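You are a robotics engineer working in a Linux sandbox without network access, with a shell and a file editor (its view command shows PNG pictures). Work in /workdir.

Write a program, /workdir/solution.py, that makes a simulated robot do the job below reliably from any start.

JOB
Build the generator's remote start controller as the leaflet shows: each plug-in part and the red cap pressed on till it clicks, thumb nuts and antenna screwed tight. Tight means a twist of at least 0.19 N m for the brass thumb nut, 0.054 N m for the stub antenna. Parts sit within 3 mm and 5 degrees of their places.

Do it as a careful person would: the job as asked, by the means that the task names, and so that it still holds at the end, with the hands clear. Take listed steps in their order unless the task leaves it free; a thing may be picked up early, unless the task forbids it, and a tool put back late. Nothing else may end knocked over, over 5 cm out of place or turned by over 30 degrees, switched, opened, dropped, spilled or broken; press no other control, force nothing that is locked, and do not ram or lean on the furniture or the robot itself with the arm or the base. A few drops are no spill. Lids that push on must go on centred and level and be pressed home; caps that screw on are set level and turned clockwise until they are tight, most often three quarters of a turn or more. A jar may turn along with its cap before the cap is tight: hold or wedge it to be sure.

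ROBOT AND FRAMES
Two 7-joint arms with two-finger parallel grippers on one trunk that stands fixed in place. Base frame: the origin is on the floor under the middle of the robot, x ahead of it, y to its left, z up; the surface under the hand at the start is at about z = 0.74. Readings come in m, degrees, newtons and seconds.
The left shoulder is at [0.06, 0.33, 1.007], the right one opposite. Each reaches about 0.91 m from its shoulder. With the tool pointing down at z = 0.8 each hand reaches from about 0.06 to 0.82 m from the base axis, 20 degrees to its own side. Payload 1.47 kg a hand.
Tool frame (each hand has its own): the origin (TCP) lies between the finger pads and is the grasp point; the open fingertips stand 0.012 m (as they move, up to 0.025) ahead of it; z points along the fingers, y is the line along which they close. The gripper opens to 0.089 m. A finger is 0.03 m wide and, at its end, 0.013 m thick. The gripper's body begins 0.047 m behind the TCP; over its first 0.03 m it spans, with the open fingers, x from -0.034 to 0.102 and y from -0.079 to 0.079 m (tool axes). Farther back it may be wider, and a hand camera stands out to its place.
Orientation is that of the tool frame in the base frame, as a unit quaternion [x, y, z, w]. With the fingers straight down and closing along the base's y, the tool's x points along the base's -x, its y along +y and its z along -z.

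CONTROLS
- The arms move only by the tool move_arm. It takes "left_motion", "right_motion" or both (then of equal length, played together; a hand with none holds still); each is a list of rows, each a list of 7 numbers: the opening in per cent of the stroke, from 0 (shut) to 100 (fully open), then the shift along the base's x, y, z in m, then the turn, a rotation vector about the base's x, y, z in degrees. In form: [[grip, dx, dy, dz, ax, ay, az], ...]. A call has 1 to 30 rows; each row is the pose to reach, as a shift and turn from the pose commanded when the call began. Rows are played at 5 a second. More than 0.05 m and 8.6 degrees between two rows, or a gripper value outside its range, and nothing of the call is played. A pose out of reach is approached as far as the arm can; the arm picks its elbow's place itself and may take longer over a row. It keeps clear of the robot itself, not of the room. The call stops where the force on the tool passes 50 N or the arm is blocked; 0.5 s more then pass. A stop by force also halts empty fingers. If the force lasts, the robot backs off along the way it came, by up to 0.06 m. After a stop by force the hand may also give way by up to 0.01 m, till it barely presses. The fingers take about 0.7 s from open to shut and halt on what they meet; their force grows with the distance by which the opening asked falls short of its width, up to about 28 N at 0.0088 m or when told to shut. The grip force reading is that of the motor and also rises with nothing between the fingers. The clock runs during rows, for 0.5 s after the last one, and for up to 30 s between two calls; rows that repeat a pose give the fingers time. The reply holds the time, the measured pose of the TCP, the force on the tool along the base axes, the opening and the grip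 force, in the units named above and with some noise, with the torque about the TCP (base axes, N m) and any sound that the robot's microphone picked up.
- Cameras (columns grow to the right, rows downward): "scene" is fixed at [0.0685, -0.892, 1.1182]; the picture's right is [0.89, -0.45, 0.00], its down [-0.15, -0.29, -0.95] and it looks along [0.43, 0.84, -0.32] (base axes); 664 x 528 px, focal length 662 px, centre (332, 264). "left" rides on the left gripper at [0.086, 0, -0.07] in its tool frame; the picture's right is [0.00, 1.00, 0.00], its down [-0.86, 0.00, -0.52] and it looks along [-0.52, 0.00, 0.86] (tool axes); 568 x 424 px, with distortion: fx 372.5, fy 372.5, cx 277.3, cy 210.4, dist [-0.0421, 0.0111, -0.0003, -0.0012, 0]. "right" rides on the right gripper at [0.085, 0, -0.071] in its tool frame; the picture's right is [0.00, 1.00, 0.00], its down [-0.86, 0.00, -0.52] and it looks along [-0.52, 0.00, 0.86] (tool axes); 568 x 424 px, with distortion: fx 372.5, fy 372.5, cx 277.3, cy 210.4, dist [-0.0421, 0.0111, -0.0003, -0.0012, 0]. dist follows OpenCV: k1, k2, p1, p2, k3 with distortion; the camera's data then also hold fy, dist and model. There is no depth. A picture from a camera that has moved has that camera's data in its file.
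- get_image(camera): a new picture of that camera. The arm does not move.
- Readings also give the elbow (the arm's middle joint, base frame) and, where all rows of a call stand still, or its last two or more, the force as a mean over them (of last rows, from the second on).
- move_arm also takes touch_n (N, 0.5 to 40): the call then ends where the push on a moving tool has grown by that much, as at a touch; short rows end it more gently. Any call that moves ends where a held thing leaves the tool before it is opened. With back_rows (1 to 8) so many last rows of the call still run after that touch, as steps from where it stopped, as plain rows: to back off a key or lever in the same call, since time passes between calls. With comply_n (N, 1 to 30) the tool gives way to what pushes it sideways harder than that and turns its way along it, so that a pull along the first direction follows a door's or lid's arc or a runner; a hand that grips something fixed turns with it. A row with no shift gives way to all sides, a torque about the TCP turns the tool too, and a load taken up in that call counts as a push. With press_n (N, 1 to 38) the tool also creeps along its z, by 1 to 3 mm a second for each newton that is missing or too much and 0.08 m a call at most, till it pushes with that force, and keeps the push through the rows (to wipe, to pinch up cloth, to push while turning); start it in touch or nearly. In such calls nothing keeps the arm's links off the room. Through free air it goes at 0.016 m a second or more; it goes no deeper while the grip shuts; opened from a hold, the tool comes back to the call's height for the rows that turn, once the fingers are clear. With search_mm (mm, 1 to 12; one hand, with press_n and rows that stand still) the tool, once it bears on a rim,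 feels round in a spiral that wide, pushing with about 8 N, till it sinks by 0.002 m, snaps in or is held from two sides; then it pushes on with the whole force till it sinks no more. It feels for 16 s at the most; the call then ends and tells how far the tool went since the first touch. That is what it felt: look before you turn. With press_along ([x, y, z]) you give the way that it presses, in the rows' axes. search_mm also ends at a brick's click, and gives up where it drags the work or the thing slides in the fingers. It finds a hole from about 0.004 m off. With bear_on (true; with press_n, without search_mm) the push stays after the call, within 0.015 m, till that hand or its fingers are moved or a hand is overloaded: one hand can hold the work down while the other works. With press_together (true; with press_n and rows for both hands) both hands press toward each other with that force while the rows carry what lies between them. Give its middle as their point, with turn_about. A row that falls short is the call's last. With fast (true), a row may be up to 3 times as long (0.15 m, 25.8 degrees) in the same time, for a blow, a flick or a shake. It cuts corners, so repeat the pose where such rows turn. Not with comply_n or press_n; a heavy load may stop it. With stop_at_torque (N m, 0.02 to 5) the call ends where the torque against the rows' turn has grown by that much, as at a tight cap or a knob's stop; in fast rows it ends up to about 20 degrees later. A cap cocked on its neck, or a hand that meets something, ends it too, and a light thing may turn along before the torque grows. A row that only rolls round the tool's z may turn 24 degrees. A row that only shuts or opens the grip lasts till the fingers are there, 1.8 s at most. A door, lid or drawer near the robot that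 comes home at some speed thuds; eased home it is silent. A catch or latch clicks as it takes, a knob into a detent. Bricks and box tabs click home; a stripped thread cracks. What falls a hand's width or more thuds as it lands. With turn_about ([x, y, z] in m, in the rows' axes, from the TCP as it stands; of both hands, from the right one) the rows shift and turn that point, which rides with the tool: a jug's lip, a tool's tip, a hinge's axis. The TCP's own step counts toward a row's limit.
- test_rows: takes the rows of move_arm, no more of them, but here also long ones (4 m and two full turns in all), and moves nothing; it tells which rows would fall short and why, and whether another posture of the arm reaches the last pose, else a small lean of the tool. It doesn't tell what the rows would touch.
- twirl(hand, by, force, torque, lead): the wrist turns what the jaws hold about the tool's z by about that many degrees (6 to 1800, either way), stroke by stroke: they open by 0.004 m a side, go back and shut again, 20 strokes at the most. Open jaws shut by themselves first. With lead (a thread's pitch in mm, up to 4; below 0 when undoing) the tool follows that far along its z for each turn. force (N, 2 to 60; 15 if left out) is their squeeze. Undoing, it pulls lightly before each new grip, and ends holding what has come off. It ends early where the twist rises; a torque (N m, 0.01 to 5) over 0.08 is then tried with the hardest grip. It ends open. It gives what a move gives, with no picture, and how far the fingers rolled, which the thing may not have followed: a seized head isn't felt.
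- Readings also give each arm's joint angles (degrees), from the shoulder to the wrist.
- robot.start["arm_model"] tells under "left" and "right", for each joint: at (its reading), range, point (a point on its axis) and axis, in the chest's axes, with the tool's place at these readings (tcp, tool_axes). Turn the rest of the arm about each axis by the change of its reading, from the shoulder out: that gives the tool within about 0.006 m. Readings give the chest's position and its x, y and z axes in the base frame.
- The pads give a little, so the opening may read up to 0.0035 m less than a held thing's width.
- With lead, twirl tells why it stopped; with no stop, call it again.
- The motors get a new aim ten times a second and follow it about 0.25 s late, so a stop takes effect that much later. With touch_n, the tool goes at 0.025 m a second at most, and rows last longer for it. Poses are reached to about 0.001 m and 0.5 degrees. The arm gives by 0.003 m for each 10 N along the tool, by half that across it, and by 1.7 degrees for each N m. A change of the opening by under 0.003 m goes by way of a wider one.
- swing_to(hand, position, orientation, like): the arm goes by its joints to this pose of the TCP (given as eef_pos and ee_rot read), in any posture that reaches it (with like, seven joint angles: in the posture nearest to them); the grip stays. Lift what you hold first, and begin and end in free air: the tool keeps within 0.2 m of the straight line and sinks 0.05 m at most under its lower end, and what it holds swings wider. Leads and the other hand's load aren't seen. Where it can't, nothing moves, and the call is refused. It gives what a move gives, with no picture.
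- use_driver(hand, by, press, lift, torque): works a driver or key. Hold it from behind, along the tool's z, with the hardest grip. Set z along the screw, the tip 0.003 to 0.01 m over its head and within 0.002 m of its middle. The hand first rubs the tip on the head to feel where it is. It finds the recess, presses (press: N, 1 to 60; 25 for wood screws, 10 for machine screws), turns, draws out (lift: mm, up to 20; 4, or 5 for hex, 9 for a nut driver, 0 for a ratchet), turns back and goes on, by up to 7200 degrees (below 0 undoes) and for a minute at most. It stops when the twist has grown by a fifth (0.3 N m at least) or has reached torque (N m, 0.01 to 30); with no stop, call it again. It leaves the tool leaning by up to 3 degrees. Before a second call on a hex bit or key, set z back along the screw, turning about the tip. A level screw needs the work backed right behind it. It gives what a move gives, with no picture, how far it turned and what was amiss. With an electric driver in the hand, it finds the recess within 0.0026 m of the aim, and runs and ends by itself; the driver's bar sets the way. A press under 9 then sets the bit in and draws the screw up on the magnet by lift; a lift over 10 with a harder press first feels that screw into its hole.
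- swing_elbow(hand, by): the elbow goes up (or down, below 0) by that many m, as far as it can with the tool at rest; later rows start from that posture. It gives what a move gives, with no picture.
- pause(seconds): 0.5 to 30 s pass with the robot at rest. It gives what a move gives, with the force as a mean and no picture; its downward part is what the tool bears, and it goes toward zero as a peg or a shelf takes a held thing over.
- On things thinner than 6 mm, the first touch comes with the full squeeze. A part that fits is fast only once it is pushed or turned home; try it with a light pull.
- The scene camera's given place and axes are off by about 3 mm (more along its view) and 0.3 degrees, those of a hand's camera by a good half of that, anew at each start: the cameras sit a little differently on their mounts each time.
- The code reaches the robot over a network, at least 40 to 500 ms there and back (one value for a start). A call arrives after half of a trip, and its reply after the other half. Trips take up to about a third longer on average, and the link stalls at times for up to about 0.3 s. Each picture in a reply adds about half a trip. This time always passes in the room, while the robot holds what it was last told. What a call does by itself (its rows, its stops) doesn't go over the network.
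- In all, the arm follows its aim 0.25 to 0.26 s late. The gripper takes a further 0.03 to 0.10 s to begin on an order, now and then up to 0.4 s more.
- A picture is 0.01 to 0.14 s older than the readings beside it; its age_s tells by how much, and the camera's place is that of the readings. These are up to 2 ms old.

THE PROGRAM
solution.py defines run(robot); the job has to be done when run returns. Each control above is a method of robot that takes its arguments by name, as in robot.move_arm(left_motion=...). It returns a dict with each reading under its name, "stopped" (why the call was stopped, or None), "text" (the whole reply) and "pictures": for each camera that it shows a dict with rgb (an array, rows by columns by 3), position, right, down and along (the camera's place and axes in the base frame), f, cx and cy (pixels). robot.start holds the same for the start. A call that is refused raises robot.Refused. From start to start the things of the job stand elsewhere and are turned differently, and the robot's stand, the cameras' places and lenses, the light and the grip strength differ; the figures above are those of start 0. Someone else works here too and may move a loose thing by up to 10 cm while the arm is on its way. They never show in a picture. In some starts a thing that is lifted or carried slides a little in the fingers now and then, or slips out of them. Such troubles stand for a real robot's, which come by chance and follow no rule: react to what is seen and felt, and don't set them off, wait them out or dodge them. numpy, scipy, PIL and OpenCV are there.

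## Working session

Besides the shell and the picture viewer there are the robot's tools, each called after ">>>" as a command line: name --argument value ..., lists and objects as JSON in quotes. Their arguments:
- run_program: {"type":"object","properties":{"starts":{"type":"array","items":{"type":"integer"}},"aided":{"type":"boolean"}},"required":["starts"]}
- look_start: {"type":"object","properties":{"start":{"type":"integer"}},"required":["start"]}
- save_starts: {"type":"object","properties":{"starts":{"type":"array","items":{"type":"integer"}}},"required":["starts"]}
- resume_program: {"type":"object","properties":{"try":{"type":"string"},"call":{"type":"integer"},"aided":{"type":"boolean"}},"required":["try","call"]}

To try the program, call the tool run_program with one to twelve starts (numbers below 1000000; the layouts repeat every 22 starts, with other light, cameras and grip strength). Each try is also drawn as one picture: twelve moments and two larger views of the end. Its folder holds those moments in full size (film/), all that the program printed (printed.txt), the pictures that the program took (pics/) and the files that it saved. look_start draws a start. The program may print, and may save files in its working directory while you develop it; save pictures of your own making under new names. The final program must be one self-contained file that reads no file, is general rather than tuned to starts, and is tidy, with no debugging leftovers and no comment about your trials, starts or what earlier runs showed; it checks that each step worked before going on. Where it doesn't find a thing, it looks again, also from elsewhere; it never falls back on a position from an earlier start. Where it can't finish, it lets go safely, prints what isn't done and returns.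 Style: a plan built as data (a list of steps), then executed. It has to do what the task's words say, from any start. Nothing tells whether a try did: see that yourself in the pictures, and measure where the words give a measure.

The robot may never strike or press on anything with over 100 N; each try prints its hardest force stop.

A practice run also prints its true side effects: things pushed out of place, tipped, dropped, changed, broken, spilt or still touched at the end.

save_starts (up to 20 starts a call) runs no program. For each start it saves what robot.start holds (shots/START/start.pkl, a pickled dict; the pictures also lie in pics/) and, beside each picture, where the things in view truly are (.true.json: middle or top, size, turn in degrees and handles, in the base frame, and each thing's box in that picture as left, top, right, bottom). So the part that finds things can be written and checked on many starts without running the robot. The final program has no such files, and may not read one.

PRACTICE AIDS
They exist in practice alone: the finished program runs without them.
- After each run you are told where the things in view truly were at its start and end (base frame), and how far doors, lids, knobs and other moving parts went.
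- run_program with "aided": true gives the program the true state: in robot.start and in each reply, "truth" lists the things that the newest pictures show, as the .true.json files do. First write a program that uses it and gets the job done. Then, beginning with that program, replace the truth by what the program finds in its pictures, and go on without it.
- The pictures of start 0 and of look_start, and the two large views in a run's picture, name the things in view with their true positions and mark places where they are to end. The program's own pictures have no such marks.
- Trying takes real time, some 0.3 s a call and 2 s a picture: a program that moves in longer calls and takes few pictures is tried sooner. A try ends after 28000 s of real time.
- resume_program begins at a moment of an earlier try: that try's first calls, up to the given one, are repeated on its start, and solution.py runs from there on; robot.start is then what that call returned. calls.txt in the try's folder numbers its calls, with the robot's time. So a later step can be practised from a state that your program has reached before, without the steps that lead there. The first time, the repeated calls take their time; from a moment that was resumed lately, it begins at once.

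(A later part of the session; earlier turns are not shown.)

```bash
cd /workdir; cat src/h_arm.py src/i_search.py
```

```text
# ---------------------------------------------------------------- an arm

STROKE = 88.9 * MM


class Trouble(Exception):
    """Something did not go as planned."""


class Refusal(Trouble):
    """The robot would not carry out a call."""


class Arm:
    """One arm with its gripper and camera."""

    def __init__(self, robot, name):
        start = robot.start
        self.robot, self.name, self.side = robot, name, 1 if name == 'left' else -1
        self.kinematics = Kinematics(start['arm_model'][name], pose(np.array(start['chest axes']).T, start['chest position']))
        self.camera = Camera()
        self.read(start)
        self.first_view = self.view(start)
        self.mount = inv(self.tool) @ self.first_view.stated
        self.opening = self.gap
        self.load, self.hold = None, None
        self.clicked = False

    def read(self, reply):
        def value(key):
            return np.array(reply[f'{self.name}_{key}'], float)
        self.tool = pose(Rotation.from_quat(value('ee_rot')).as_matrix(), value('eef_pos'))
        self.joints, self.gap = value('joint angles'), float(value('finger_gap'))
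        self.force, self.torque = value('contact_force'), value('torque')
        self.stopped, self.text = reply['stopped'], reply['text']

    def call(self, control, **arguments):
        try:
            reply = getattr(self.robot, control)(**arguments)
        except self.robot.Refused as refusal:
            raise Refusal(f'{control} was refused: {refusal}') from None
        self.clicked |= bool(re.search('heard:.*(snap|click)', reply['text']))
        if control != 'get_image':
            self.read(reply)
        return reply

    def play(self, steps, openings=None, **options):
        """Plays steps (shifts and turns from where the tool stands) as the rows of one call."""
        steps = np.asarray(steps, float)
        grips = np.clip(100 * np.broadcast_to(self.opening if openings is None else openings, len(steps)) / STROKE, 0, 100)
        rows = np.c_[grips, steps[:, :3], np.degrees(steps[:, 3:])].tolist()
        self.call('move_arm', **{f'{self.name}_motion': rows}, **{key: value for key, value in options.items() if value})

    def move(self, target, speed=0.2, rest=0, **options):
        """Moves the tool straight to a pose, and stays there for `rest` rows."""
        while True:
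            step = step_between(self.tool, target)
            count = max(1, math.ceil(np.linalg.norm(step[:3]) / (0.2 * speed)), math.ceil(math.degrees(np.linalg.norm(step[3:])) / 8))
            shares = np.minimum(np.arange(1, count + rest + 1) / count, 1)
            self.play(shares[:30, None] * step, **options)
            if len(shares) <= 30 or self.stopped:
                return

    def settle(self, target, speed=0.1, **options):
        """Moves to a pose, and corrects what the arm misses it by."""
        for _ in range(3):
            self.move(target, speed, **options)
            if self.stopped or np.linalg.norm(self.force) > 6 or distance(self.tool, target) < 0.7 * MM and angle_between(self.tool, target) < 0.4:
                return

    def press(self, force, **options):
        """Pushes the tool straight down with a force."""
        self.play(np.zeros((2 if options else 8, 6)), press_n=force, press_along=[0, 0, -1], **options)

    def move_by(self, offset, **options):
        self.move(shift(*offset) @ self.tool, **options)

    def set_opening(self, opening):
        self.opening = opening
        self.play(np.zeros((1, 6)))

    def swing(self, target, joints):
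        self.call('swing_to', hand=self.name, position=target[:3, 3].tolist(),
                  orientation=Rotation.from_matrix(target[:3, :3]).as_quat().tolist(), like=joints.tolist())

    def view(self, reply):
        gripper = fingers_shape(round(self.gap / MM)).solids + knuckles(self.gap / MM)
        return View(reply['pictures'][self.name], self.camera, Hull([(solid, self.tool) for solid in gripper]))

    def picture(self):
        reply = self.call('get_image', camera=self.name)
        self.tool = View(reply['pictures'][self.name], self.camera).stated @ inv(self.mount)
        return self.view(reply)

    def looking(self, point, reach, elevation, azimuth):
        """The tool's pose at which the camera looks at a point from `reach` away."""
        along = heading(azimuth) * math.cos(math.radians(elevation)) - Z * math.sin(math.radians(elevation))
        right = heading(azimuth + 90)
        return pose(np.array([right, np.cross(along, right), along]).T, point - reach * along) @ inv(self.mount)

    def spine(self, joints):
        """Points around the forearm and the wrist in each posture."""
        _, points, _ = self.kinematics.forward(joints)
        shares = np.linspace(0, 1, 9)[:, None]
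        spine = np.concatenate([points[:, None, a] * (1 - shares) + points[:, None, b] * shares for a, b in ((3, 4), (4, 6))], 1)
        return (spine[:, :, None] + 0.05 * np.array([X, -X, Y, -Y, -Z])).reshape(len(joints), -1, 3)

    def room(self, terrain, joints):
        """The clearance of the arm, the gripper and its load in each posture."""
        tools = self.kinematics.forward(joints)[0]
        parts = [self.spine(joints), apply(tools, gripper_outline(round(self.gap / MM)))]
        if self.load:
            parts.append(apply(tools @ self.hold, self.load.shape.outside[::3]))
        return terrain.room(np.concatenate(parts, 1))

    def ease(self, terrain, tools):
        """How well the arm reaches each pose and the space above it (0 at best; minus infinity: not at all)."""
        joints, reached = self.kinematics.inverse(tools)
        above, lifted = self.kinematics.inverse(shift(z=0.06) @ tools, joints, rounds=10)
        low, high = self.kinematics.limits.T
        margin = np.min([np.minimum(q - low, high - q)[:, 1:].min(1) for q in (joints, above)], 0)
        clear = terrain.room(self.spine(joints)) > 8 * MM
        return np.where(reached & lifted & clear, np.minimum(margin - 25, 0) / 25, -np.inf)

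# ---------------------------------------------------------------- colours

# material: its lit colour, how much its brightness varies, how often it is shaded, how much white shine it shows
MATERIALS = {
    'table': ((112, 88, 69), 0.12, 0.15, 17), 'wood': ((174, 152, 123), 0.12, 0.15, 14), 'slot': ((78, 66, 51), 0.3, 0.1, 8),
    'grey': ((132, 134, 143), 0.12, 0.4, 16), 'metal': ((131, 132, 136), 0.26, 0.45, 35), 'cream': ((160, 150, 136), 0.3, 0.9, 45),
    'black': ((20, 18, 17), 0.4, 1.0, 30), 'hole': ((45, 42, 40), 0.3, 0.5, 21), 'paper': ((165, 160, 150), 0.15, 0.4, 14),
    'pcb': ((38, 89, 58), 0.12, 0.9, 34), 'brass': ((112, 81, 21), 0.3, 0.25, 20), 'yellow': ((180, 148, 18), 0.16, 0.4, 45),
    'green': ((50, 138, 72), 0.13, 0.7, 35), 'red': ((190, 40, 34), 0.12, 0.85, 40), 'blue': ((45, 85, 167), 0.13, 0.7, 35),
    'orange': ((167, 73, 16), 0.17, 0.85, 33),
}
MATERIAL_INDEX = {name: i for i, name in enumerate([*MATERIALS, 'any'])}
LEVELS = 48
CELL = 4 * MM
GRID = np.stack(np.meshgrid(np.arange(0.1, 1.2, CELL), np.arange(-0.8, 0.8, CELL), [0], indexing='ij'), -1)[:, :, 0]


def colour_bins(rgb):
    levels = (np.sqrt(np.clip(rgb, 0, 255) / 256) * LEVELS).astype(np.int32)
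    return levels @ np.array([LEVELS ** 2, LEVELS, 1], np.int32)


def colour_density(bins, blur):
    counts = np.bincount(bins.ravel(), minlength=LEVELS ** 3).reshape([LEVELS] * 3)
    return ndimage.gaussian_filter((counts / bins.size).astype(np.float32), blur).ravel()


def material_colours(colour, spread, shade, shine, count):
    """Colours that a material shows: lit or shaded, with some white shine, and blurred into the table at its edges."""
    rng = np.random.default_rng(0)
    light = np.exp(spread * rng.normal(size=(count, 1)) + 0.04 * rng.normal(size=(count, 3)))
    light *= np.where(rng.random((count, 1)) < shade, rng.uniform(0.25, 1, (count, 1)), 1)
    rgb = light * colour + shine * rng.exponential(size=(count, 1))
    table = np.multiply(MATERIALS['table'][0], rng.uniform(0.4, 1.1, (count, 1)))
    return rgb + np.maximum(rng.uniform(-2.5, 0.4, (count, 1)), 0) * (table - rgb) + rng.normal(0, 1.5, (count, 3))


def material_densities(balance):
    """How likely each colour is on each material, for a camera with the given colour gains."""
    tables = [colour_density(colour_bins(material_colours(*look, 150000) * balance), 0.6) for look in MATERIALS.values()]
    return np.log(np.array(tables + [0 * tables[0]], np.float32) + 1e-7)


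def learn_colours(camera, views):
    """Sets what a camera expects of each material and of the room at large."""
    bins = np.concatenate([view.bins[::2, ::2][view.open[::2, ::2]] for view in views])
    camera.materials = material_densities(camera.balance)
    camera.room = np.logaddexp(camera.materials[MATERIAL_INDEX['table']] - 0.5, np.log(colour_density(bins, 3) + 3e-6)).astype(np.float32)


def balance_colours(camera, thing, views):
    """Takes a camera's colour gains from the grey and wooden tops of a thing."""
    skin, gains = thing.shape.skin, []
    for view, material in itertools.product(views, ('grey', 'wood')):
        points = apply(thing.T, skin.points[(skin.materials == material) & (unit(skin.areas)[:, 2] > 0.9)])
        rgb = sample(view.rgb, view.project(points[view.shows(points)])[None])[0].astype(float)
        gains.append(np.log(np.where(rgb.max(1, keepdims=True) < 252, rgb + 0.5, np.nan) / MATERIALS[material][0]))
    gains = np.vstack(gains)
    brightness = np.nan_to_num(gains.mean(1), nan=1)
    camera.balance = np.exp(np.median(brightness) + np.nanmedian(gains - brightness[:, None], 0))


class Evidence:
    """Tells how much better a thing at some pose would explain a picture's colours than the known things do."""

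    def __init__(self, view, known=()):
        self.view, self.to_camera = view, inv(view.place)
        self.explained = view.camera.room[view.bins]
        covered = {}
        for thing in known:
            for solid in thing.shape.solids:
                if solid.material in MATERIALS:
                    view.paint(covered.setdefault(solid.material, np.zeros_like(view.bins, np.uint8)), apply(thing.T, solid.corners))
        for material, mask in covered.items():
            mask = cv2.dilate(mask, np.ones((5, 5), np.uint8)) > 0
            self.explained[mask] = np.maximum(self.explained[mask], view.camera.materials[MATERIAL_INDEX[material], view.bins[mask]])

    def odds(self, local, materials):
        """The log odds for materials at points in the camera's frame, and whether the picture shows them."""
        uv = self.view.pixels(local) + 0.5
        u, v = (np.clip(uv[..., k], 0, size - 1).astype(np.int32) for k, size in enumerate(self.view.size))
        pixel = v * self.view.size[0] + u
        odds = self.view.camera.materials[materials, self.view.bins.ravel()[pixel]] - self.explained.ravel()[pixel]
        shown = self.view.open.ravel()[pixel] & (materials != MATERIAL_INDEX['any'])
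        return np.clip(odds, -2.5, 5), shown

    def score(self, shape, poses, others=None):
        """For each pose: the log odds summed over the area that shows (mm2), and that area."""
        looks = shape.looks
        to_camera = (self.to_camera @ poses).astype(np.float32)
        sight = -np.einsum('nji,nj->ni', to_camera[:, :3, :3], apply(to_camera, shape.middle))
        odds, shown = self.odds(apply(to_camera, looks.points), looks.materials)
        areas = looks.areas[np.argmax(sight @ SIGHTS.T, 1)] * shown
        if others:
            areas *= ~others.hides(apply(poses, looks.points).reshape(-1, 3), self.view.eye, -MM).reshape(areas.shape)
        return np.stack([np.sum(areas * odds, 1), areas.sum(1)])


def total_score(evidence, shape, poses, others=None):
    return sum(e.score(shape, poses, others) for e in evidence)


def sightings(evidence, material, heights, searched, size, count):
    """The places, at some heights over the GRID's `searched` cells, that show the most of a material in patches of a size."""
    points = GRID + np.asarray(heights)[..., None] * Z
    total, seen, merit = 0, 0, np.zeros(searched.shape, np.float32)
    for e in evidence:
        odds, shown = e.odds(apply(e.to_camera, points[searched]).astype(np.float32), MATERIAL_INDEX[material])
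        total, seen = total + np.maximum(odds, 0) * shown, seen + shown
    merit[searched] = total / (seen + 0.7)
    merit = cv2.GaussianBlur(merit, None, size / CELL / 3)
    peaks = np.flatnonzero((merit == ndimage.maximum_filter(merit, 2 * round(size / CELL / 2) + 1)) & (merit > 0.12))
    return points.reshape(-1, 3)[peaks[np.argsort(-merit.ravel()[peaks])[:count]]]


def distinct(kind, poses, scores, count, apart):
    """The best poses that differ from each other by a share of the thing's size."""
    shape, order, kept = kind.shape, np.argsort(-scores), []
    marks = shape.middle + shape.radius * np.array([Z, -Z] if kind.round else [X, -X, Z])
    places = apply(poses[order], marks)
    alive = np.ones(len(order), bool)
    while alive.any() and len(kept) < count:
        kept.append(order[alive.argmax()])
        for twin in poses[kept[-1]] @ kind.symmetries[:1 if kind.round else None]:
            alive &= np.linalg.norm(places - apply(twin, marks), axis=2).max(1) > apart * shape.radius
    return poses[kept]


def climb(shape, poses, rate, spread, settle=lambda poses: poses, rounds=8, tries=16):
    """Improves each pose by random steps that get smaller."""
    rng = np.random.default_rng(0)
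    centre = shift(*shape.middle)
    for size in np.geomspace(1, 0.15, rounds):
        steps = rng.normal(size=(len(poses), tries, 6)) * spread * size
        steps[:, 0] = 0
        trials = settle((nudge((poses @ centre)[:, None], steps) @ inv(centre)).reshape(-1, 4, 4))
        scores = rate(trials).reshape(len(poses), tries)
        poses = trials[scores.argmax(1) + tries * np.arange(len(poses))]
    return poses, scores.max(1)


def merit_of(shape, T, evidence, others):
    """How well a pose explains the pictures, by colours and by edges."""
    odds, area = total_score(evidence, shape, T[None], others)[:, 0]
    found, total = edge_support(shape, T, [e.view for e in evidence], others)
    return SimpleNamespace(T=T, merit=odds + 8 * (found - 0.4 * total), odds=odds / (area + 100), area=area, support=found / (total + 10))


def plausible(fit):
    return fit.odds > 0.5 and fit.support > 0.18


def overhead(views, height):
    """The pictures laid flat on the GRID at a height and blended, and which cells they show."""
    total = weight = 0
    for view in views:
        uv = view.project(GRID + height * Z)
        shown = sample(view.open.astype(np.float32), uv)[..., None] / np.sum((GRID + height * Z - view.eye) ** 2, 2, keepdims=True) ** 2
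        total, weight = total + shown * sample(cv2.blur(view.rgb, (3, 3)), uv) / view.camera.balance, weight + shown
    return (total / np.maximum(weight, 1e-6)).astype(np.float32), weight[..., 0] > 0


def top_view(kind, yaw):
    """How a large thing looks at its level, in the GRID's cells, and where its origin lies in that."""
    solids = [s for s in kind.shape.solids if s.material in MATERIALS and s.corners[:, 2].min() < kind.level + 0.02]
    outlines = [apply(turn(Z, yaw), s.corners)[:, :2] / CELL for s in solids]
    low, high = np.floor(np.vstack(outlines).min(0)) - 4, np.ceil(np.vstack(outlines).max(0)) + 4
    picture = np.full((*(3 * (high - low)).astype(int), 3), MATERIALS['table'][0], np.float32)
    for solid, outline in sorted(zip(solids, outlines), key=lambda pair: pair[0].corners[:, 2].max()):
        cv2.fillConvexPoly(picture, cv2.convexHull((3 * (outline - low)[:, ::-1] + 1.5).astype(np.int32)), MATERIALS[solid.material][0])
    return cv2.resize(picture, None, fx=1 / 3, fy=1 / 3, interpolation=cv2.INTER_AREA), -low * CELL


def outline_matches(kind, views, table, searched):
    """Rough poses at which the GRID's `searched` cells look like a large thing from above."""
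    mosaic, shown = overhead(views, table + kind.level)
    mosaic[~(shown & searched)] = MATERIALS['table'][0]
    poses, scores = [], []
    for yaw in range(0, 360, 5) if kind is BOARD else range(-130, -49, 4):
        picture, origin = top_view(kind, yaw)
        picture -= picture.mean((0, 1))
        match = np.maximum(cv2.matchTemplate(mosaic, picture, cv2.TM_CCORR), 0) / np.sum(picture ** 2)
        mean, square = (cv2.blur(image, picture.shape[1::-1], anchor=(0, 0))[:len(match), :match.shape[1]] for image in (mosaic, mosaic ** 2))
        merit = match * np.minimum(match, 0.5) / np.sqrt((square - mean ** 2).sum(2) + 10) * picture.std()
        cell = np.unravel_index(merit.argmax(), merit.shape)
        poses.append(pose(rot(Z, yaw), GRID[cell] + np.r_[origin, table]))
        scores.append(merit.max())
    return distinct(kind, np.array(poses), np.array(scores), 4, 0.05)


def locate_large(kind, evidence, table, searched):
    """The level pose of a large thing that fits the pictures best, and the share of its edges that are seen there."""
    def rate(trials):
        return total_score(evidence, kind.shape, trials)[0]

    views = [e.view for e in evidence]
    if kind is COVER:
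        points = sightings(evidence, kind.key, table + kind.key_point[2], searched, 0.04, 4)
        poses = np.array([shift(*point) @ turn(Z, yaw) @ shift(*-kind.key_point) for point in points for yaw in range(0, 360, 6)])
        if not len(poses):
            return None, 0
        poses = distinct(kind, poses, rate(poses), 4, 0.3)
    else:
        poses = outline_matches(kind, views, table, searched)
    climbed = climb(kind.shape, poses, rate, np.r_[12 * MM, 12 * MM, 0, 0, 0, 0.08], rounds=10)
    poses = [*distinct(kind, *climbed, 2, 0.05), *poses]
    views = sorted(views, key=lambda view: -view.shows(apply(poses[0], kind.shape.edges.points[::10])).sum())[:4]
    for reaches, kept in (((20, 14, 8, 4) if kind is LEAFLET else (8, 6, 4), 2), ((3, 3, 2), 1)):
        poses = [fit_edges(kind.shape, T, views, reaches, sigma=LEVEL) for T in poses]
        supports = [found / (total + 100) for found, total in (edge_support(kind.shape, T, views) for T in poses)]
        poses = [poses[k] for k in np.argsort(supports)[::-1][:kept]]
    return poses[0], max(supports)


def locate_part(kind, point, evidence, terrain, others, leaning=True):
    """The best pose of a small part near a point: at rest on a level surface, or else leaning on something."""
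    shape, views = kind.shape, [e.view for e in evidence]
    feet = np.vstack([shape.corners, shape.edges.points[::8]])

    def settle(poses, floating=False):
        points, middles = apply(poses, feet), apply(poses, shape.middle)[:, None]
        sink = (terrain.height(points - 1.5 * MM * unit(points - middles)) - points[..., 2]).max(1)
        poses[:, 2, 3] += np.maximum(sink - MM, 0) if floating else sink
        return poses

    def rate(trials):
        return total_score(evidence, shape, trials)[0]

    def placed(orientations, offsets):
        return np.array([shift(*(point + offset)) @ T @ shift(*-shape.middle) for T in orientations for offset in offsets])

    yaws = [turn(Z, yaw) for yaw in range(0, 360, 20)]
    resting = [yaw @ rest for rest in kind.rests for yaw in (yaws[:1] if kind.round and abs(rest[2, 2]) > 0.99 else yaws)]
    poses = settle(placed(resting, [0 * X] + [7 * MM * heading(a) for a in range(0, 360, 72)]))
    poses, scores = climb(shape, distinct(kind, poses, rate(poses), 10, 0.5), rate, np.r_[4 * MM, 4 * MM, 0, 0, 0, 0.2], settle, 6)
    fits = [merit_of(shape, fit_edges(shape, T, views, (3, 2, 2), others, RESTING), evidence, others)
            for T in distinct(kind, poses, scores, 4, 0.25)]
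    best = max(fits, key=lambda fit: fit.merit)
    around = apply(best.T, shape.middle) + [radius * heading(a) for a in range(0, 360, 30) for radius in (0, shape.radius / 2, shape.radius)]
    if leaning and np.ptp(terrain.height(around, 5)) > 2 * MM:
        point = apply(best.T, shape.middle)
        poses = settle(placed([pose(R) for R in Rotation.random(900, 0).as_matrix()], [-4 * MM * Z]), True)
        poses = np.vstack([distinct(kind, poses, rate(poses), 12, 0.6), [fit.T for fit in fits[:2]]])
        poses, scores = climb(shape, poses, rate, np.r_[[3 * MM] * 3, [0.2] * 3], lambda T: settle(T, True), 10)
        for T in distinct(kind, poses, scores, 4, 0.25):
            fit = merit_of(shape, fit_edges(shape, T, views, (3, 3, 2, 2), others, NEAR), evidence, others)
            fit.merit -= 0.25 * fit.area
            best = max(best, fit, key=lambda fit: fit.merit)
    return best


def evidence_for(point, evidence, others, count=4):
    """The pictures that show a point best: from close by and from different sides."""
    left, chosen = [e for e in evidence if e.view.shows(point[None], others, 20)[0]], []
    while left and len(chosen) < count:
        def cost(e):
            alike = sum(max(0, unit(e.view.eye - point) @ unit(c.view.eye - point) - 0.8) for c in chosen)
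            return np.linalg.norm(e.view.eye - point) + alike
        chosen.append(left.pop(np.argmin([cost(e) for e in left])))
    return chosen


def hull_near(point, things, reach=0.07):
    """The opaque solids of the things around a point."""
    def near(solid, T):
        corners = apply(T, solid.corners)
        return np.all(corners.min(0) < point + reach) and np.all(corners.max(0) > point - (reach, reach, 0.02))
    return Hull([(solid, thing.T) for thing in things for solid in thing.shape.opaque if near(solid, thing.T)])


def find_parts(wanted, views, table, known, searched):
    """Looks in the GRID's `searched` cells for small parts of the wanted kinds; returns those it finds."""
    evidence = [Evidence(view, known) for view in views]
    terrain = Terrain(table, [thing for thing in known if thing.fitted or thing.kind.large and thing.kind is not LEAFLET])
    heights = ndimage.minimum_filter(terrain.height(GRID), 3) + 10 * MM
    guesses = []
    for key in dict.fromkeys(kind.key for kind in wanted):
        kinds = [kind for kind in wanted if kind.key == key]
        for point in sightings(evidence, key, heights, searched, 0.025, len(kinds) + 2):
            others = hull_near(point, known)
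            near = evidence_for(point, evidence, others)
            guesses += [(kind, locate_part(kind, point, near, terrain, others, False)) for kind in dict.fromkeys(kinds) if near]
    found, missing = [], list(wanted)
    for kind, fit in sorted(guesses, key=lambda guess: -guess[1].merit * guess[1].support):
        thing = Thing(kind, fit.T)
        others = found + [other for other in known if not other.kind.large]
        if kind in missing and plausible(fit) and all(np.linalg.norm(thing.centre - other.centre) > 0.014 for other in others):
            found.append(thing)
            missing.remove(kind)
    return found
```

```bash
cd /workdir; cat src/j_grips.py src/k_station.py
```

```text
# ---------------------------------------------------------------- ways to hold things

PAD_HALF, PAD_LENGTH = 15 * MM, 36 * MM
STEEPEST = 63
FINE = (1, 2, 3, 5)


def tool_axes(closing, lean):
    """The tool's orientation with the fingers closing along a level line, leaning about it from straight down."""
    return rot(closing, lean) @ np.array([np.cross(closing, -Z), closing, -Z]).T


def square_ways(thing, most_lean=180):
    """Pairs of the thing's pose and a tool orientation in that frame at which the pads lie flat on it."""
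    kind, T = thing.kind, thing.T
    if not kind.round:
        leans = [lean for lean in range(-180, 180, 5) if abs(lean) <= most_lean]
        return [(T, tool_axes(heading(yaw), lean)) for yaw in range(0, 360, 90) for lean in leans]
    T = T @ turn(Z, math.degrees(math.atan2(T[2, 1], T[2, 0])))
    leans = [lean for lean in range(-180, 180, 10) if abs(lean) <= most_lean]
    return [(twin, tool_axes(side * Y, lean)) for twin in T @ kind.symmetries[:12] for side in SIDES for lean in leans]


def rough_ways(thing):
    """The same for pinching it from any side, just to get it out of where it lies."""
    return [(thing.T, thing.T[:3, :3].T @ tool_axes(heading(yaw), lean)) for yaw in range(0, 360, 10) for lean in range(-45, 46, 15)]


@functools.cache
def finger_sweep(width_mm, slack_mm):
    """Points on the fingers as they close from `slack_mm` beside a thing onto it; the first eight are their tips' corners."""
    inner, outer = width_mm / 2, width_mm / 2 + slack_mm + 8
    points = [(x, y, 0) for x in (-15.5, 15.5) for y in (inner, outer)]
    points += [(x, y, 0) for x in np.linspace(-11, 11, 6) for y in (inner, outer)]
    points += [(x, y, -z) for x in (-15.5, 15.5) for y in (inner, outer) for z in (4, 8, 13, 19, 26, 33)]
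    points += [(x, (inner + outer) / 2, -z) for x in (-15.5, 15.5) for z in (0, 8, 19)]
    points += [(x, outer + 5, -z) for x in (-7.5, 0, 7.5) for z in (3, 18, 33)]
    return np.array([(x, side * y, z) for x, y, z in points for side in SIDES]) * MM + fingertip(width_mm * MM) * Z


def hold_on(points, tips):
    """How well a pad covers the points that it presses on, for each place of its tip."""
    x, _, z = np.moveaxis(points[::1 + len(points) // 50] - tips[:, None], 2, 0)
    inside = np.minimum(PAD_HALF - np.abs(x), np.minimum(-z, z + PAD_LENGTH))
    return np.minimum(inside.max(1) / (8 * MM), 1) + np.minimum(np.mean(inside > 0, 1), 0.7)


def grips_on(kind, ways, terrain):
    """Grips that reach down on a thing as far as the terrain lets them, or less far."""
    asides = np.array([0] if kind.large else [-6, 0, 6] if kind.round else range(-18, 19, 3)) * MM
    backs = np.array([0, 1.5, 3, 5, 7, 9, 11, 14, 18]) * MM
    rows = []
    for way, (T, R) in enumerate(ways):
        up, local = T[2, :3] @ R, kind.handle_points @ R
        low, high = local[:, 1].min(), local[:, 1].max()
        width = round((high - low) / MM)
        if -up[2] < math.cos(math.radians(STEEPEST)) or abs(up[1]) > 0.7 or width > 75:
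            continue
        sides = [local[np.abs(local[:, 1] - y) < MM] for y in (low, high)]
        middle = (sides[0].mean(0) + sides[1].mean(0)) / 2
        down, ahead = unit(-up * (1, 0, 1)), fingertip(width * MM) * Z
        tips = [middle[0], (low + high) / 2, middle[2]] + asides[:, None] * np.cross(Y, down)
        fingers = (finger_sweep(width, 1.5) + (tips - ahead)[:, None]) @ R.T
        placed = apply(T, fingers)
        drops = np.minimum((placed[..., 2] - terrain.height(placed, 1)).min(1) - 0.8 * MM,
                           (fingers[..., 2].min(1) - kind.floor) / max(T[2, 2], 0.01))
        tips = (tips[:, None] + (drops[:, None] - backs)[..., None] * down).reshape(-1, 3)
        holds = np.minimum(*(hold_on(side, tips) for side in sides))
        skew = np.linalg.norm((sides[0].mean(0) - sides[1].mean(0))[::2]) / (high - low)
        firmness = holds - skew - np.abs(tips[:, 0] - middle[0]) / (60 * MM)
        rows += [(T, pose(R, R @ (tips[k] - ahead)), width, firmness[k], way) for k in np.flatnonzero(holds > 0.3)]
    if not rows:
        return None
    return SimpleNamespace(**dict(zip(('starts', 'poses', 'widths', 'firmness', 'ways'), map(np.array, zip(*rows)))))


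def rate_tools(arm, terrain, tools, widths, ways, slack_mm, tilt_cost):
    """How good each pose of the tool is, by tilt, room and reach (minus infinity: not possible)."""
    merit = -tilt_cost * (1 - tilt_of(tools) / 180) * 2
    room = np.where(tilt_of(tools) > 180 - STEEPEST, 5 * MM, 0)
    for stage, width in itertools.product(range(3), np.unique(widths)):
        chosen = np.flatnonzero((widths == width) & (room > 0.9 * MM))
        if len(chosen) and stage < 2:
            points = finger_sweep(width, slack_mm)[:None if stage else 8]
            room[chosen] = terrain.room(apply(tools[chosen], points), 3, FINE)
        elif len(chosen):
            room[chosen] = np.minimum(room[chosen], terrain.room(apply(tools[chosen], palm_outline(width)), 1, (3, 8)) * 0.63)
    merit = np.where(room > 0.9 * MM, merit + np.sqrt(np.maximum(room, 0) / (5 * MM)), -np.inf)
    chosen = np.flatnonzero(np.isfinite(merit))
    if arm and len(chosen):
        _, first, way = np.unique(ways[chosen], return_index=True, return_inverse=True)
        merit[chosen] += arm.ease(terrain, tools[chosen[first]])[way]
    return merit


def rate_taking(arm, terrain, grips, chosen):
    """The merits of the chosen grips where the thing lies, firmness included."""
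    tools = grips.starts[chosen] @ grips.poses[chosen]
    return grips.firmness[chosen] + rate_tools(arm, terrain, tools, grips.widths[chosen], grips.ways[chosen], 1.5, 0.5)


def rate_at(arm, terrain, grips, chosen, places, tilt_cost):
    """The merits of the chosen grips with the thing at each of some places (grips x places)."""
    g, p = (index.ravel() for index in np.meshgrid(chosen, np.arange(len(places)), indexing='ij'))
    ways = grips.ways[g] * len(places) + p
    return rate_tools(arm, terrain, places[p] @ grips.poses[g], grips.widths[g], ways, 2, tilt_cost).reshape(-1, len(places))


def best_of(grips, chosen, merits, count):
    """The places in `chosen` of the best grips, two of each way at the most."""
    order, taken = np.argsort(-merits)[:np.isfinite(merits).sum()], collections.Counter()
    kept = []
    for k in order:
        taken[grips.ways[chosen[k]]] += 1
        if taken[grips.ways[chosen[k]]] <= 2 and len(kept) < count:
            kept.append(k)
    return np.array(kept, int)


def planned_grip(arm, terrain, grips, k, goal, merit):
    """A grip to carry out, with the fingers as far open as the room beside the thing allows."""
    tool, width = grips.starts[k] @ grips.poses[k], grips.widths[k]
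    rooms = {slack: terrain.room(apply(tool, finger_sweep(width, slack)), 20, FINE) for slack in (6, 4.5, 3, 2.2, 1.5)}
    slack = max(rooms, key=lambda slack: min(slack * MM, 1.3 * rooms[slack]))
    return SimpleNamespace(arm=arm, start=grips.starts[k], pose=grips.poses[k], width=width * MM, slack=slack * MM,
                           goal=goal, merit=merit, firmness=grips.firmness[k])


def direct_grip(arms, terrain, thing, goals, most_lean):
    """The best grip for taking a thing from where it lies to one of the goals, or None."""
    grips, options = grips_on(thing.kind, square_ways(thing, most_lean), terrain), []
    for arm in arms if grips else ():
        taking = rate_taking(arm, terrain, grips, slice(None))
        chosen = np.argsort(-taking)[:min(np.isfinite(taking).sum(), 6000 // len(goals))]
        if len(chosen):
            merits = taking[chosen, None] + rate_at(arm, terrain, grips, chosen, goals, 1.5)
            k, goal = np.unravel_index(merits.argmax(), merits.shape)
            if np.isfinite(merits.max()):
                options.append(planned_grip(arm, terrain, grips, chosen[k], goals[goal], merits.max()))
    return max(options, key=lambda grip: grip.merit, default=None)


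def laid_down(kind, T):
    """A thing in T's orientation, lying on the plane z = 0 with its middle over the origin."""
    T = pose(T[:3, :3])
    return shift(*-apply(T, kind.shape.middle)[:2], -apply(T, kind.shape.corners)[:, 2].min()) @ T


@functools.cache
def bare_floor():
    return Terrain(0.0, [])


@functools.cache
def stages_of(kind):
    """The ways to leave a kind of part lying, each with its worth and with the grips that stand it up from there."""
    stages = []
    for rest in kind.rests:
        T, tilt = laid_down(kind, rest), tilt_of(rest)
        if tilt < 1 and kind.footing(-Z) > 3 * MM:
            stages.append(SimpleNamespace(T=T, worth=2.0, onward=None))
        elif 70 < tilt < 100:
            grips = grips_on(kind, square_ways(Thing(kind, T), 55), bare_floor())
            every = np.arange(len(grips.ways))
            merits = rate_taking(None, bare_floor(), grips, every) - 0.02 * np.abs(180 - tilt_of(grips.poses) - 40)
            stages.append(SimpleNamespace(T=T, worth=-1.0, onward=grips, chosen=best_of(grips, every, merits, 12)))
    return stages


def staging_grip(arms, terrain, thing, spots, rough):
    """The best grip for laying a part on one of the free spots so that it is better to take from there, or None."""
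    kind, options = thing.kind, []
    grips = grips_on(kind, rough_ways(thing) if rough else square_ways(thing), terrain)
    as_it_lies = SimpleNamespace(T=laid_down(kind, thing.T), worth=-1.5, onward=None)
    stages = [as_it_lies] if rough else stages_of(kind)
    yaws = np.array([turn(Z, yaw) for yaw in range(0, 360, 20)])
    for arm in arms if grips else ():
        taking = rate_taking(arm, terrain, grips, slice(None))
        usable = np.flatnonzero(np.isfinite(taking))
        for stage, twin in itertools.product(stages, kind.symmetries[:1 if rough else None:12 if kind.round else 1]):
            first = best_of(grips, usable, taking[usable] + rate_at(None, bare_floor(), grips, usable, stage.T[None] @ twin, 0.5)[:, 0], 10)
            for spot, worth in spots[arm] if len(first) else ():
                places = shift(*spot) @ yaws
                merits = taking[usable[first], None] + rate_at(arm, terrain, grips, usable[first], places @ stage.T @ twin, 0.5)
                if stage.onward:
                    onward = rate_at(arm, terrain, stage.onward, stage.chosen, places @ stage.onward.starts[0], 0.5)
                    merits = merits + (onward + stage.onward.firmness[stage.chosen, None]).max(0)
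                k, place = np.unravel_index(merits.argmax(), merits.shape)
                if np.isfinite(merits.max()):
                    goal = shift(*spot) @ yaws[place] @ stage.T @ twin
                    options.append(planned_grip(arm, terrain, grips, usable[first[k]], goal, merits.max() + stage.worth + worth))
    return max(options, key=lambda grip: grip.merit, default=None)

# ---------------------------------------------------------------- getting about

class Station:
    """The robot's two arms and what it knows of the table."""
    RISES = (0, 0.03, 0.06, 0.1, 0.15, 0.21)
    SWING_ROOM = 13 * MM

    def __init__(self, robot):
        self.arms = self.left, self.right = [Arm(robot, name) for name in ('left', 'right')]
        self.table = 0.74
        self.things = []
        self.mapped = None, None

    def lying(self, *without):
        """The things that no hand holds."""
        return [thing for thing in self.things if thing not in without and all(thing is not arm.load for arm in self.arms)]

    def terrain(self, *without):
        things = self.lying(*without)
        state = [self.table] + [(thing.name, thing.T.tobytes()) for thing in things]
        if state != self.mapped[0]:
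            self.mapped = state, Terrain(self.table, things)
        return self.mapped[1]

    def ladder(self, arm, T, joints):
        """The poses straight above one that the arm reaches: each with its rise and posture."""
        poses = np.array([shift(z=rise) @ T for rise in self.RISES])
        postures, reached = arm.kinematics.inverse(poses, joints, rounds=15)
        return [rung for rung, ok in zip(zip(self.RISES, poses, postures), reached) if ok] or [(0, T, joints)]

    def route(self, arm, target, joints):
        """The lowest two poses, over the tool and over the target, between which the arm swings clear."""
        pairs = itertools.product(self.ladder(arm, arm.tool, arm.joints), self.ladder(arm, target, joints))
        for start, end in sorted(pairs, key=lambda pair: pair[0][0] + pair[1][0]):
            count = 4 + int(np.abs(end[2] - start[2]).max() / 3)
            if arm.room(self.terrain(), np.linspace(start[2], end[2], count)).min() >= self.SWING_ROOM:
                return start, end
        return None

    def travel(self, arm, target, joints=None):
        """Brings the tool to a pose in free air, over whatever is in the way."""
        self.park(self.right if arm is self.left else self.left)
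        if joints is None:
            (joints,), (reached,) = arm.kinematics.inverse(target[None])
            if not reached:
                raise Trouble('a place is out of reach')
        route = self.route(arm, target, joints)
        if not route:
            self.park(arm)
        self.swing(arm, target, route or self.route(arm, target, joints))

    def swing(self, arm, target, route):
        if not route:
            raise Trouble('there is no clear way')
        (rise, above, _), (drop, over, posture) = route
        if rise:
            arm.move(above)
        try:
            arm.swing(over, posture)
        except Refusal:
            self.creep(arm, posture)
        if drop and not arm.stopped:
            arm.move(target)
        if arm.stopped or distance(arm.tool, target) > 5 * MM:
            raise Trouble(f'the {arm.name} arm did not get where it was sent')

    def creep(self, arm, posture):
        """Follows the way of a swing with plain moves."""
        count = 2 + int(np.abs(posture - arm.joints).max() / 25)
        for T in arm.kinematics.forward(np.linspace(arm.joints, posture, count)[1:])[0]:
            arm.move(T)
            if arm.stopped:
                return

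    def park(self, arm):
        """Takes an arm up and to its own side."""
        rest = pose(rot(Z, -20 * arm.side) @ rot(Y, 180), (0.3, 0.45 * arm.side, self.table + 0.3))
        if distance(arm.tool, rest) > 0.02:
            self.swing(arm, rest, self.route(arm, rest, arm.kinematics.inverse(rest[None])[0][0]))

    def look_from(self, arm, poses):
        """A picture from the first of the tool's poses that is clear and within reach."""
        poses = np.array(poses)
        postures, reached = arm.kinematics.inverse(poses)
        usable = np.flatnonzero(reached & (arm.room(self.terrain(), postures) >= self.SWING_ROOM))
        if not len(usable):
            return None
        self.travel(arm, poses[usable[0]], postures[usable[0]])
        arm.play(np.zeros((1, 6)))
        return arm.picture()

    def look_at(self, arm, point, reach, elevation, azimuth):
        """A picture of a point, from as near the given direction as can be."""
        changes = itertools.product((0, -10, 10, -20, 20), (0, -15, 15, -30, 30, -50, 50), (0, 0.04, 0.08))
        changes = sorted(changes, key=lambda c: abs(c[0]) + abs(c[1]) / 2 + 300 * c[2])
        return self.look_from(arm, [arm.looking(point, reach + far, min(elevation + up, 85), azimuth + aside) for up, aside, far in changes])
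```

```bash
cd /workdir; cat src/l_eyes.py src/m_hands.py
```

```text
# ---------------------------------------------------------------- finding things

class Lost(Trouble):
    """A thing is not where it was taken to be."""

    def __init__(self, thing):
        super().__init__(f'the {thing.name} is not where it was')
        self.thing = thing


class Eyes(Station):
    """Finds the things on the table and keeps track of them."""
    # points to look at (ahead of the base's middle, and to the arm's side), distances, elevations, and azimuths toward the other side
    SWEEP = [((-0.04, 0.2), 0.34, 62, 0), ((0.19, 0.2), 0.34, 60, 0), ((0.19, 0.42), 0.34, 60, 0), ((-0.04, 0.42), 0.34, 62, 0),
             ((0.0, 0.36), 0.34, 58, 90), ((0.2, 0.3), 0.33, 55, 70), ((0.16, 0.0), 0.28, 60, 60)]
    SECOND_SWEEP = [((-0.08, 0.1), 0.27, 70, 60), ((-0.05, 0.3), 0.27, 70, -50), ((-0.03, 0.52), 0.3, 65, -50), ((0.25, 0.5), 0.3, 60, -30),
                    ((0.3, 0.3), 0.3, 55, 10), ((0.13, 0.28), 0.27, 75, -40), ((0.28, 0.12), 0.28, 55, 30), ((0.08, 0.08), 0.26, 75, 0)]
    AROUND_BASE = [((0, 0), 0.26, 50, 0), ((0, 0), 0.25, 48, 90), ((0, 0), 0.26, 65, 165), ((0, 0), 0.27, 62, -50)]

    def the(self, kind):
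        return next((thing for thing in self.things if thing.kind is kind), None)

    def missing(self):
        """The kinds of the things that have yet to be found."""
        known = collections.Counter(thing.kind for thing in self.things)
        return [kind for kind in (BOARD, COVER, *PARTS) for _ in range(kind.count - known[kind])]

    def nearest_arm(self, point):
        return self.left if point[1] > 0 else self.right

    def on_table(self, points, inset=0.0):
        """Whether points lie over the part of the table that is in front of the leaflet or beside it."""
        x, y, _ = np.moveaxis(apply(inv(self.the(BASE).T), points), -1, 0)
        inside = (np.abs(x) < 0.61 - inset) & (y > inset - 0.135) & (y < 0.5 - inset)
        if self.the(LEAFLET):
            x, y, _ = np.moveaxis(apply(inv(self.the(LEAFLET).T), points), -1, 0)
            inside &= (y < -inset) | (np.abs(x) > 0.21 + inset)
        return inside

    def sweep(self, arm, stops):
        base = self.the(BASE).centre
        views = [self.look_at(arm, base + (ahead, aside * arm.side, 0), reach, elevation, -azimuth * arm.side)
                 for (ahead, aside), reach, elevation, azimuth in stops]
        return [view for view in views if view]

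    def find_base(self):
        views = [arm.first_view for arm in self.arms]
        for arm, x, y in ((self.right, 0.47, -0.03), (self.left, 0.47, 0.15), (self.right, 0.47, -0.2), (self.left, 0.6, 0.0)):
            views += filter(None, [self.look_at(arm, np.array([x, y, self.table]), 0.42, 68, 0)])
            for camera in (self.left.camera, self.right.camera):
                learn_colours(camera, [view for view in views if view.camera is camera])
            T, support = locate_large(BASE, [Evidence(view) for view in views], self.table, GRID[..., 0] > 0)
            if support > 0.33:
                self.things.append(Thing(BASE, T))
                return views
        raise Trouble('the base was not found')

    def find_large(self, kinds, views):
        evidence = [Evidence(view, self.lying()) for view in views]
        for kind in kinds:
            free = self.on_table(GRID) & (self.terrain().height(GRID, 5) < self.table + 2 * MM)
            T, support = locate_large(kind, evidence, self.table, free)
            if support > 0.25:
                self.things.append(Thing(kind, T))

    def find_missing(self, views, searched):
        """Looks in the pictures for the things that have yet to be found."""
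        self.find_large([kind for kind in self.missing() if kind.large], views)
        self.things += find_parts([kind for kind in self.missing() if not kind.large], views, self.table, self.lying(),
                                  searched & self.on_table(GRID))

    def survey(self):
        """Finds the base, corrects the cameras by it, and finds everything else."""
        views = self.find_base()
        base = self.the(BASE)
        for arm in (self.right, self.left):
            wide, close = self.sweep(arm, self.SWEEP), self.sweep(arm, self.AROUND_BASE)
            base.T = calibrate(base.shape, base.T, close)
            balance_colours(arm.camera, base, close)
            views += wide
            base.views += close
            learn_colours(arm.camera, [view for view in views + close if view.camera is arm.camera])
        self.find_large((BOARD, COVER, LEAFLET, TRAY, PEG_BOARD), views)
        self.find_missing(views + base.views, True)
        if self.missing():
            self.search_everywhere(self.SECOND_SWEEP)

    def search_everywhere(self, stops):
        self.find_missing([view for arm in sorted(self.arms, key=lambda arm: -arm.tool[0, 3]) for view in self.sweep(arm, stops)], True)

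    def search_around(self, point):
        """Looks for what is missing within a hand's length of a point."""
        arm, count = self.nearest_arm(point), len(self.missing())
        views = []
        for stops in ((0, -70), (50, -130)):
            views += filter(None, [self.look_at(arm, point, 0.31, 68, azimuth * arm.side) for azimuth in stops])
            self.find_missing(views, np.linalg.norm(GRID[..., :2] - point[:2], axis=2) < 0.16)
            if len(self.missing()) < count:
                return

    def around(self, thing):
        """What may hide a thing."""
        hull = hull_near(thing.centre, self.lying(thing), thing.shape.radius + 0.04)
        held = [(solid, arm.tool @ arm.hold) for arm in self.arms if arm.load not in (None, thing) for solid in arm.load.shape.opaque]
        return Hull(hull.placed + held)

    def support(self, thing, views):
        found, total = edge_support(thing.shape, thing.T, views, self.around(thing))
        return found / (total + 10)

    def refit_level(self, thing, views, reaches=(6, 4, 3, 2, 2)):
        thing.T = fit_edges(thing.shape, thing.T, views, reaches, self.around(thing), LEVEL * (1, 1, 0.01, 1, 1, 1))

    def close_views(self, arm, thing):
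        """Pictures of a thing from close by, from the two sides on which it shows best."""
        reach = 0.175 + 0.7 * thing.shape.radius
        points = apply(thing.T, thing.shape.looks.points[::8])
        blocking = Hull([(solid, other.T) for other in self.lying(thing) for solid in other.shape.bulk
                         if np.linalg.norm(other.centre - thing.centre) < other.shape.radius + 0.05])
        outward = math.degrees(math.atan2(*(thing.centre - arm.kinematics.shoulder)[1::-1]))
        stops = list(itertools.product((52, 68), outward + np.arange(-120, 121, 30)))
        poses = np.array([arm.looking(thing.centre, reach, *stop) for stop in stops])
        postures, reached = arm.kinematics.inverse(poses)
        costs = np.array([3 * blocking.hides(points, (T @ arm.mount)[:3, 3], -MM).mean() + elevation / 100 + abs(azimuth - outward) / 600
                          for T, (elevation, azimuth) in zip(poses, stops)])
        costs[~reached | (arm.room(self.terrain(), postures) < self.SWING_ROOM)] = np.inf
        views = []
        while len(views) < 2 and np.isfinite(costs.min()):
            best = costs.argmin()
            views += filter(None, [self.look_from(arm, poses[[best]])])
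            costs += [max(0, 80 - abs(azimuth - stops[best][1])) / 60 for _, azimuth in stops]
            costs[best] = np.inf
        return views or list(filter(None, [self.look_at(arm, thing.centre, reach + 0.06, 45, outward)]))

    def refit_part(self, thing, views, kinds):
        """Measures a part afresh, as the kind that fits the pictures best."""
        evidence = [Evidence(view, self.lying(thing)) for view in views]
        under = Terrain(self.table, [other for other in self.lying(thing) if other.kind is not LEAFLET])
        fits = {kind: locate_part(kind, thing.centre, evidence, under, self.around(thing)) for kind in kinds}
        kind = max(fits, key=lambda kind: fits[kind].merit * (1.15 if kind is thing.kind else 1))
        return kind, fits[kind]

    def inspect(self, thing):
        """Measures a thing from close by, and makes sure of what it is."""
        thing.views = self.close_views(self.nearest_arm(thing.centre), thing)
        if thing.kind.large:
            self.refit_level(thing, thing.views, (8, 6, 4, 3, 2, 2))
            if self.support(thing, thing.views) < 0.3:
                raise Lost(thing)
            return
        alike = {other.kind for other in self.things if other.kind.key == thing.kind.key and not (other.fitted or other.kind.large)}
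        kind, fit = self.refit_part(thing, thing.views, [kind for kind in PARTS if kind in alike])
        if not plausible(fit):
            raise Lost(thing)
        if kind is not thing.kind:
            other = next(other for other in self.things if other.kind is kind and not other.fitted)
            other.become(thing.kind)
            thing.become(kind)
        thing.T = fit.T

    def still_there(self, thing, view):
        """Whether a picture shows a thing where it was measured."""
        if thing.kind.large:
            return self.support(thing, [view]) > 0.25
        odds, area = Evidence(view, self.lying(thing)).score(thing.shape, thing.T[None], self.around(thing))[:, 0]
        return odds > 0.2 * area - 40

# ---------------------------------------------------------------- taking things and putting them down

class Hands(Eyes):
    """Picks things up and puts them down."""
    HOVER = 45 * MM

    def free_spots(self, arm, thing, count=3):
        """Level places with room around them, on the table or the tray, each with its worth."""
        terrain = self.terrain(thing)
        points = GRID[::5, ::5].reshape(-1, 3) + self.table * Z
        points = points[self.on_table(points, 0.06)]
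        if self.the(TRAY):
            points = np.vstack([points, apply(self.the(TRAY).T, [(x * MM, y * MM, TRAY_TOP * MM) for x in (-70, 0, 70) for y in (-39, 39)])])
        ring = np.array([heading(a) for a in range(0, 360, 30)])
        rises = [terrain.height(points[:, None] + radius * ring, 22).max(1) - points[:, 2] for radius in (0.012, 0.035, 0.06, 0.085)]
        out = points[:, :2] - arm.kinematics.shoulder[:2]
        worth = (-0.3 * sum(rise > 3 * MM for rise in rises) - 5 * np.maximum(np.abs(np.linalg.norm(out, axis=1) - 0.45) - 0.05, 0)
                 - 0.5 * np.abs(np.arctan2(out[:, 1], out[:, 0])))
        worth[np.maximum(rises[0], rises[1]) > 0.5 * MM] -= 0.5
        worth[rises[0] > 0.5 * MM] = -np.inf
        spots = []
        while len(spots) < count and np.isfinite(worth.max()):
            spots.append((points[worth.argmax()], worth.max()))
            worth[np.linalg.norm(points - spots[-1][0], axis=1) < 0.07] = -np.inf
        return spots

    def plan_staging(self, thing):
        terrain, spots = self.terrain(thing), {arm: self.free_spots(arm, thing) for arm in self.arms}
        arms = [arm for arm in self.arms if arm.side * thing.centre[1] > -0.12]
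        grip = staging_grip(arms, terrain, thing, spots, rough=False)
        if not grip or grip.firmness < 0.5 or grip.slack < 2 * MM:
            options = filter(None, [grip, staging_grip(arms, terrain, thing, spots, rough=True)])
            grip = max(options, key=lambda grip: grip.firmness + min(grip.slack / (3 * MM), 1), default=None)
        return grip

    def neighbours(self, thing, reach):
        """The loose parts that come within a distance of a thing, the nearest first."""
        points = apply(thing.T, thing.shape.outside[::4])
        gaps = {other: np.linalg.norm(apply(other.T, other.shape.outside[::4])[:, None, :2] - points[:, :2], axis=2).min()
                for other in self.lying(thing) if not (other.fitted or other.kind.large) and distance(other.T, thing.T) < 0.3}
        return sorted([other for other in gaps if gaps[other] < reach], key=gaps.get)

    def lies_on(self, other, thing):
        points = apply(thing.T, thing.shape.outside[::2])
        return other.centre[2] > thing.centre[2] + 3 * MM and np.mean(Terrain(0.0, [other]).height(points) > points[:, 2]) > 0.08

    def set_aside(self, thing, depth=2):
        """Lays a part that has been measured on a free spot, or else the part that is in its way."""
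        covered = [other for other in self.neighbours(thing, 3 * MM) if self.lies_on(other, thing)]
        grip = None if covered and depth else self.plan_staging(thing)
        if grip:
            self.take(thing, grip)
            self.put_down(grip.arm, grip.goal)
            return
        in_the_way = covered or self.neighbours(thing, 0.025)
        if not (in_the_way and depth):
            raise Trouble(f'the {thing.name} cannot be gripped where it lies')
        self.inspect(in_the_way[0])
        self.set_aside(in_the_way[0], depth - 1)

    def take(self, thing, grip):
        """Closes the fingers on a thing and lifts it."""
        arm, tool = grip.arm, grip.start @ grip.pose
        out = unit(Z - tool[2, 1] * tool[:3, 1])
        rise = apply(thing.T, thing.shape.corners)[:, 2].max() - apply(tool, finger_sweep(round(grip.width / MM), 2))[:, 2].min()
        near = shift(*min(rise + 4 * MM, 20 * MM) * out) @ tool
        if abs(arm.opening - grip.width - 2 * grip.slack) > MM:
            arm.set_opening(grip.width + 2 * grip.slack)
        self.travel(arm, shift(z=max(0.025, rise - 0.012)) @ near)
        if not self.still_there(thing, arm.picture()):
            raise Lost(thing)
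        arm.settle(near, touch_n=6 if rise > 0.03 else None)
        arm.move(tool, speed=0.025, touch_n=5)
        if distance(arm.tool, tool) > 2.5 * MM:
            raise Trouble(f'the fingers met something on their way down to the {thing.name}')
        arm.set_opening(0)
        if not -6 * MM < arm.gap - grip.width < 3 * MM or arm.gap < 3 * MM:
            arm.set_opening(grip.width + 2 * grip.slack)
            raise Trouble(f'the fingers did not close on the {thing.name} as they should')
        arm.load, arm.hold = thing, inv(grip.pose)
        arm.hold[:3, 3] += (inv(arm.tool) @ tool)[:3, 3] * (1, 0, 1)
        arm.move_by(self.HOVER * Z, speed=0.08)
        self.check_load(arm)

    def check_load(self, arm):
        """Makes sure that the fingers still hold their load."""
        thing = arm.load
        thing.T = arm.tool @ arm.hold
        if arm.gap < 3 * MM:
            arm.load = None
            raise Lost(thing)

    def bring(self, arm, goal):
        """Carries the load to a pose."""
        self.travel(arm, goal @ inv(arm.hold))
        self.check_load(arm)

    def put_down(self, arm, goal):
        """Lowers the load till it bears, and lets go."""
        self.bring(arm, shift(z=0.03) @ goal)
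        arm.move(shift(z=0.009) @ goal @ inv(arm.hold), speed=0.1)
        arm.move(shift(z=-0.004) @ goal @ inv(arm.hold), speed=0.015, touch_n=2)
        self.check_load(arm)
        self.release(arm, 3 * MM)

    def release(self, arm, slack):
        """Lets go of the load and lifts the fingers off it."""
        thing = arm.load
        thing.T, arm.load = arm.tool @ arm.hold, None
        arm.set_opening(arm.gap + 2 * slack)
        self.withdraw(arm)

    def withdraw(self, arm):
        arm.move_by(self.HOVER * Z, speed=0.1)

    def measure_hold(self, arm, view):
        """Updates where the load sits between the fingers."""
        sigma = np.array([1 * MM, 0.3 * MM, 0.4 * MM, 0.01, 0.03, 0.01])
        T = fit_edges(arm.load.shape, arm.tool @ arm.hold, [view], (4, 3, 2, 2), None, sigma, axes=arm.tool[:3, :3])
        arm.hold, arm.load.T = inv(arm.tool) @ T, T
```

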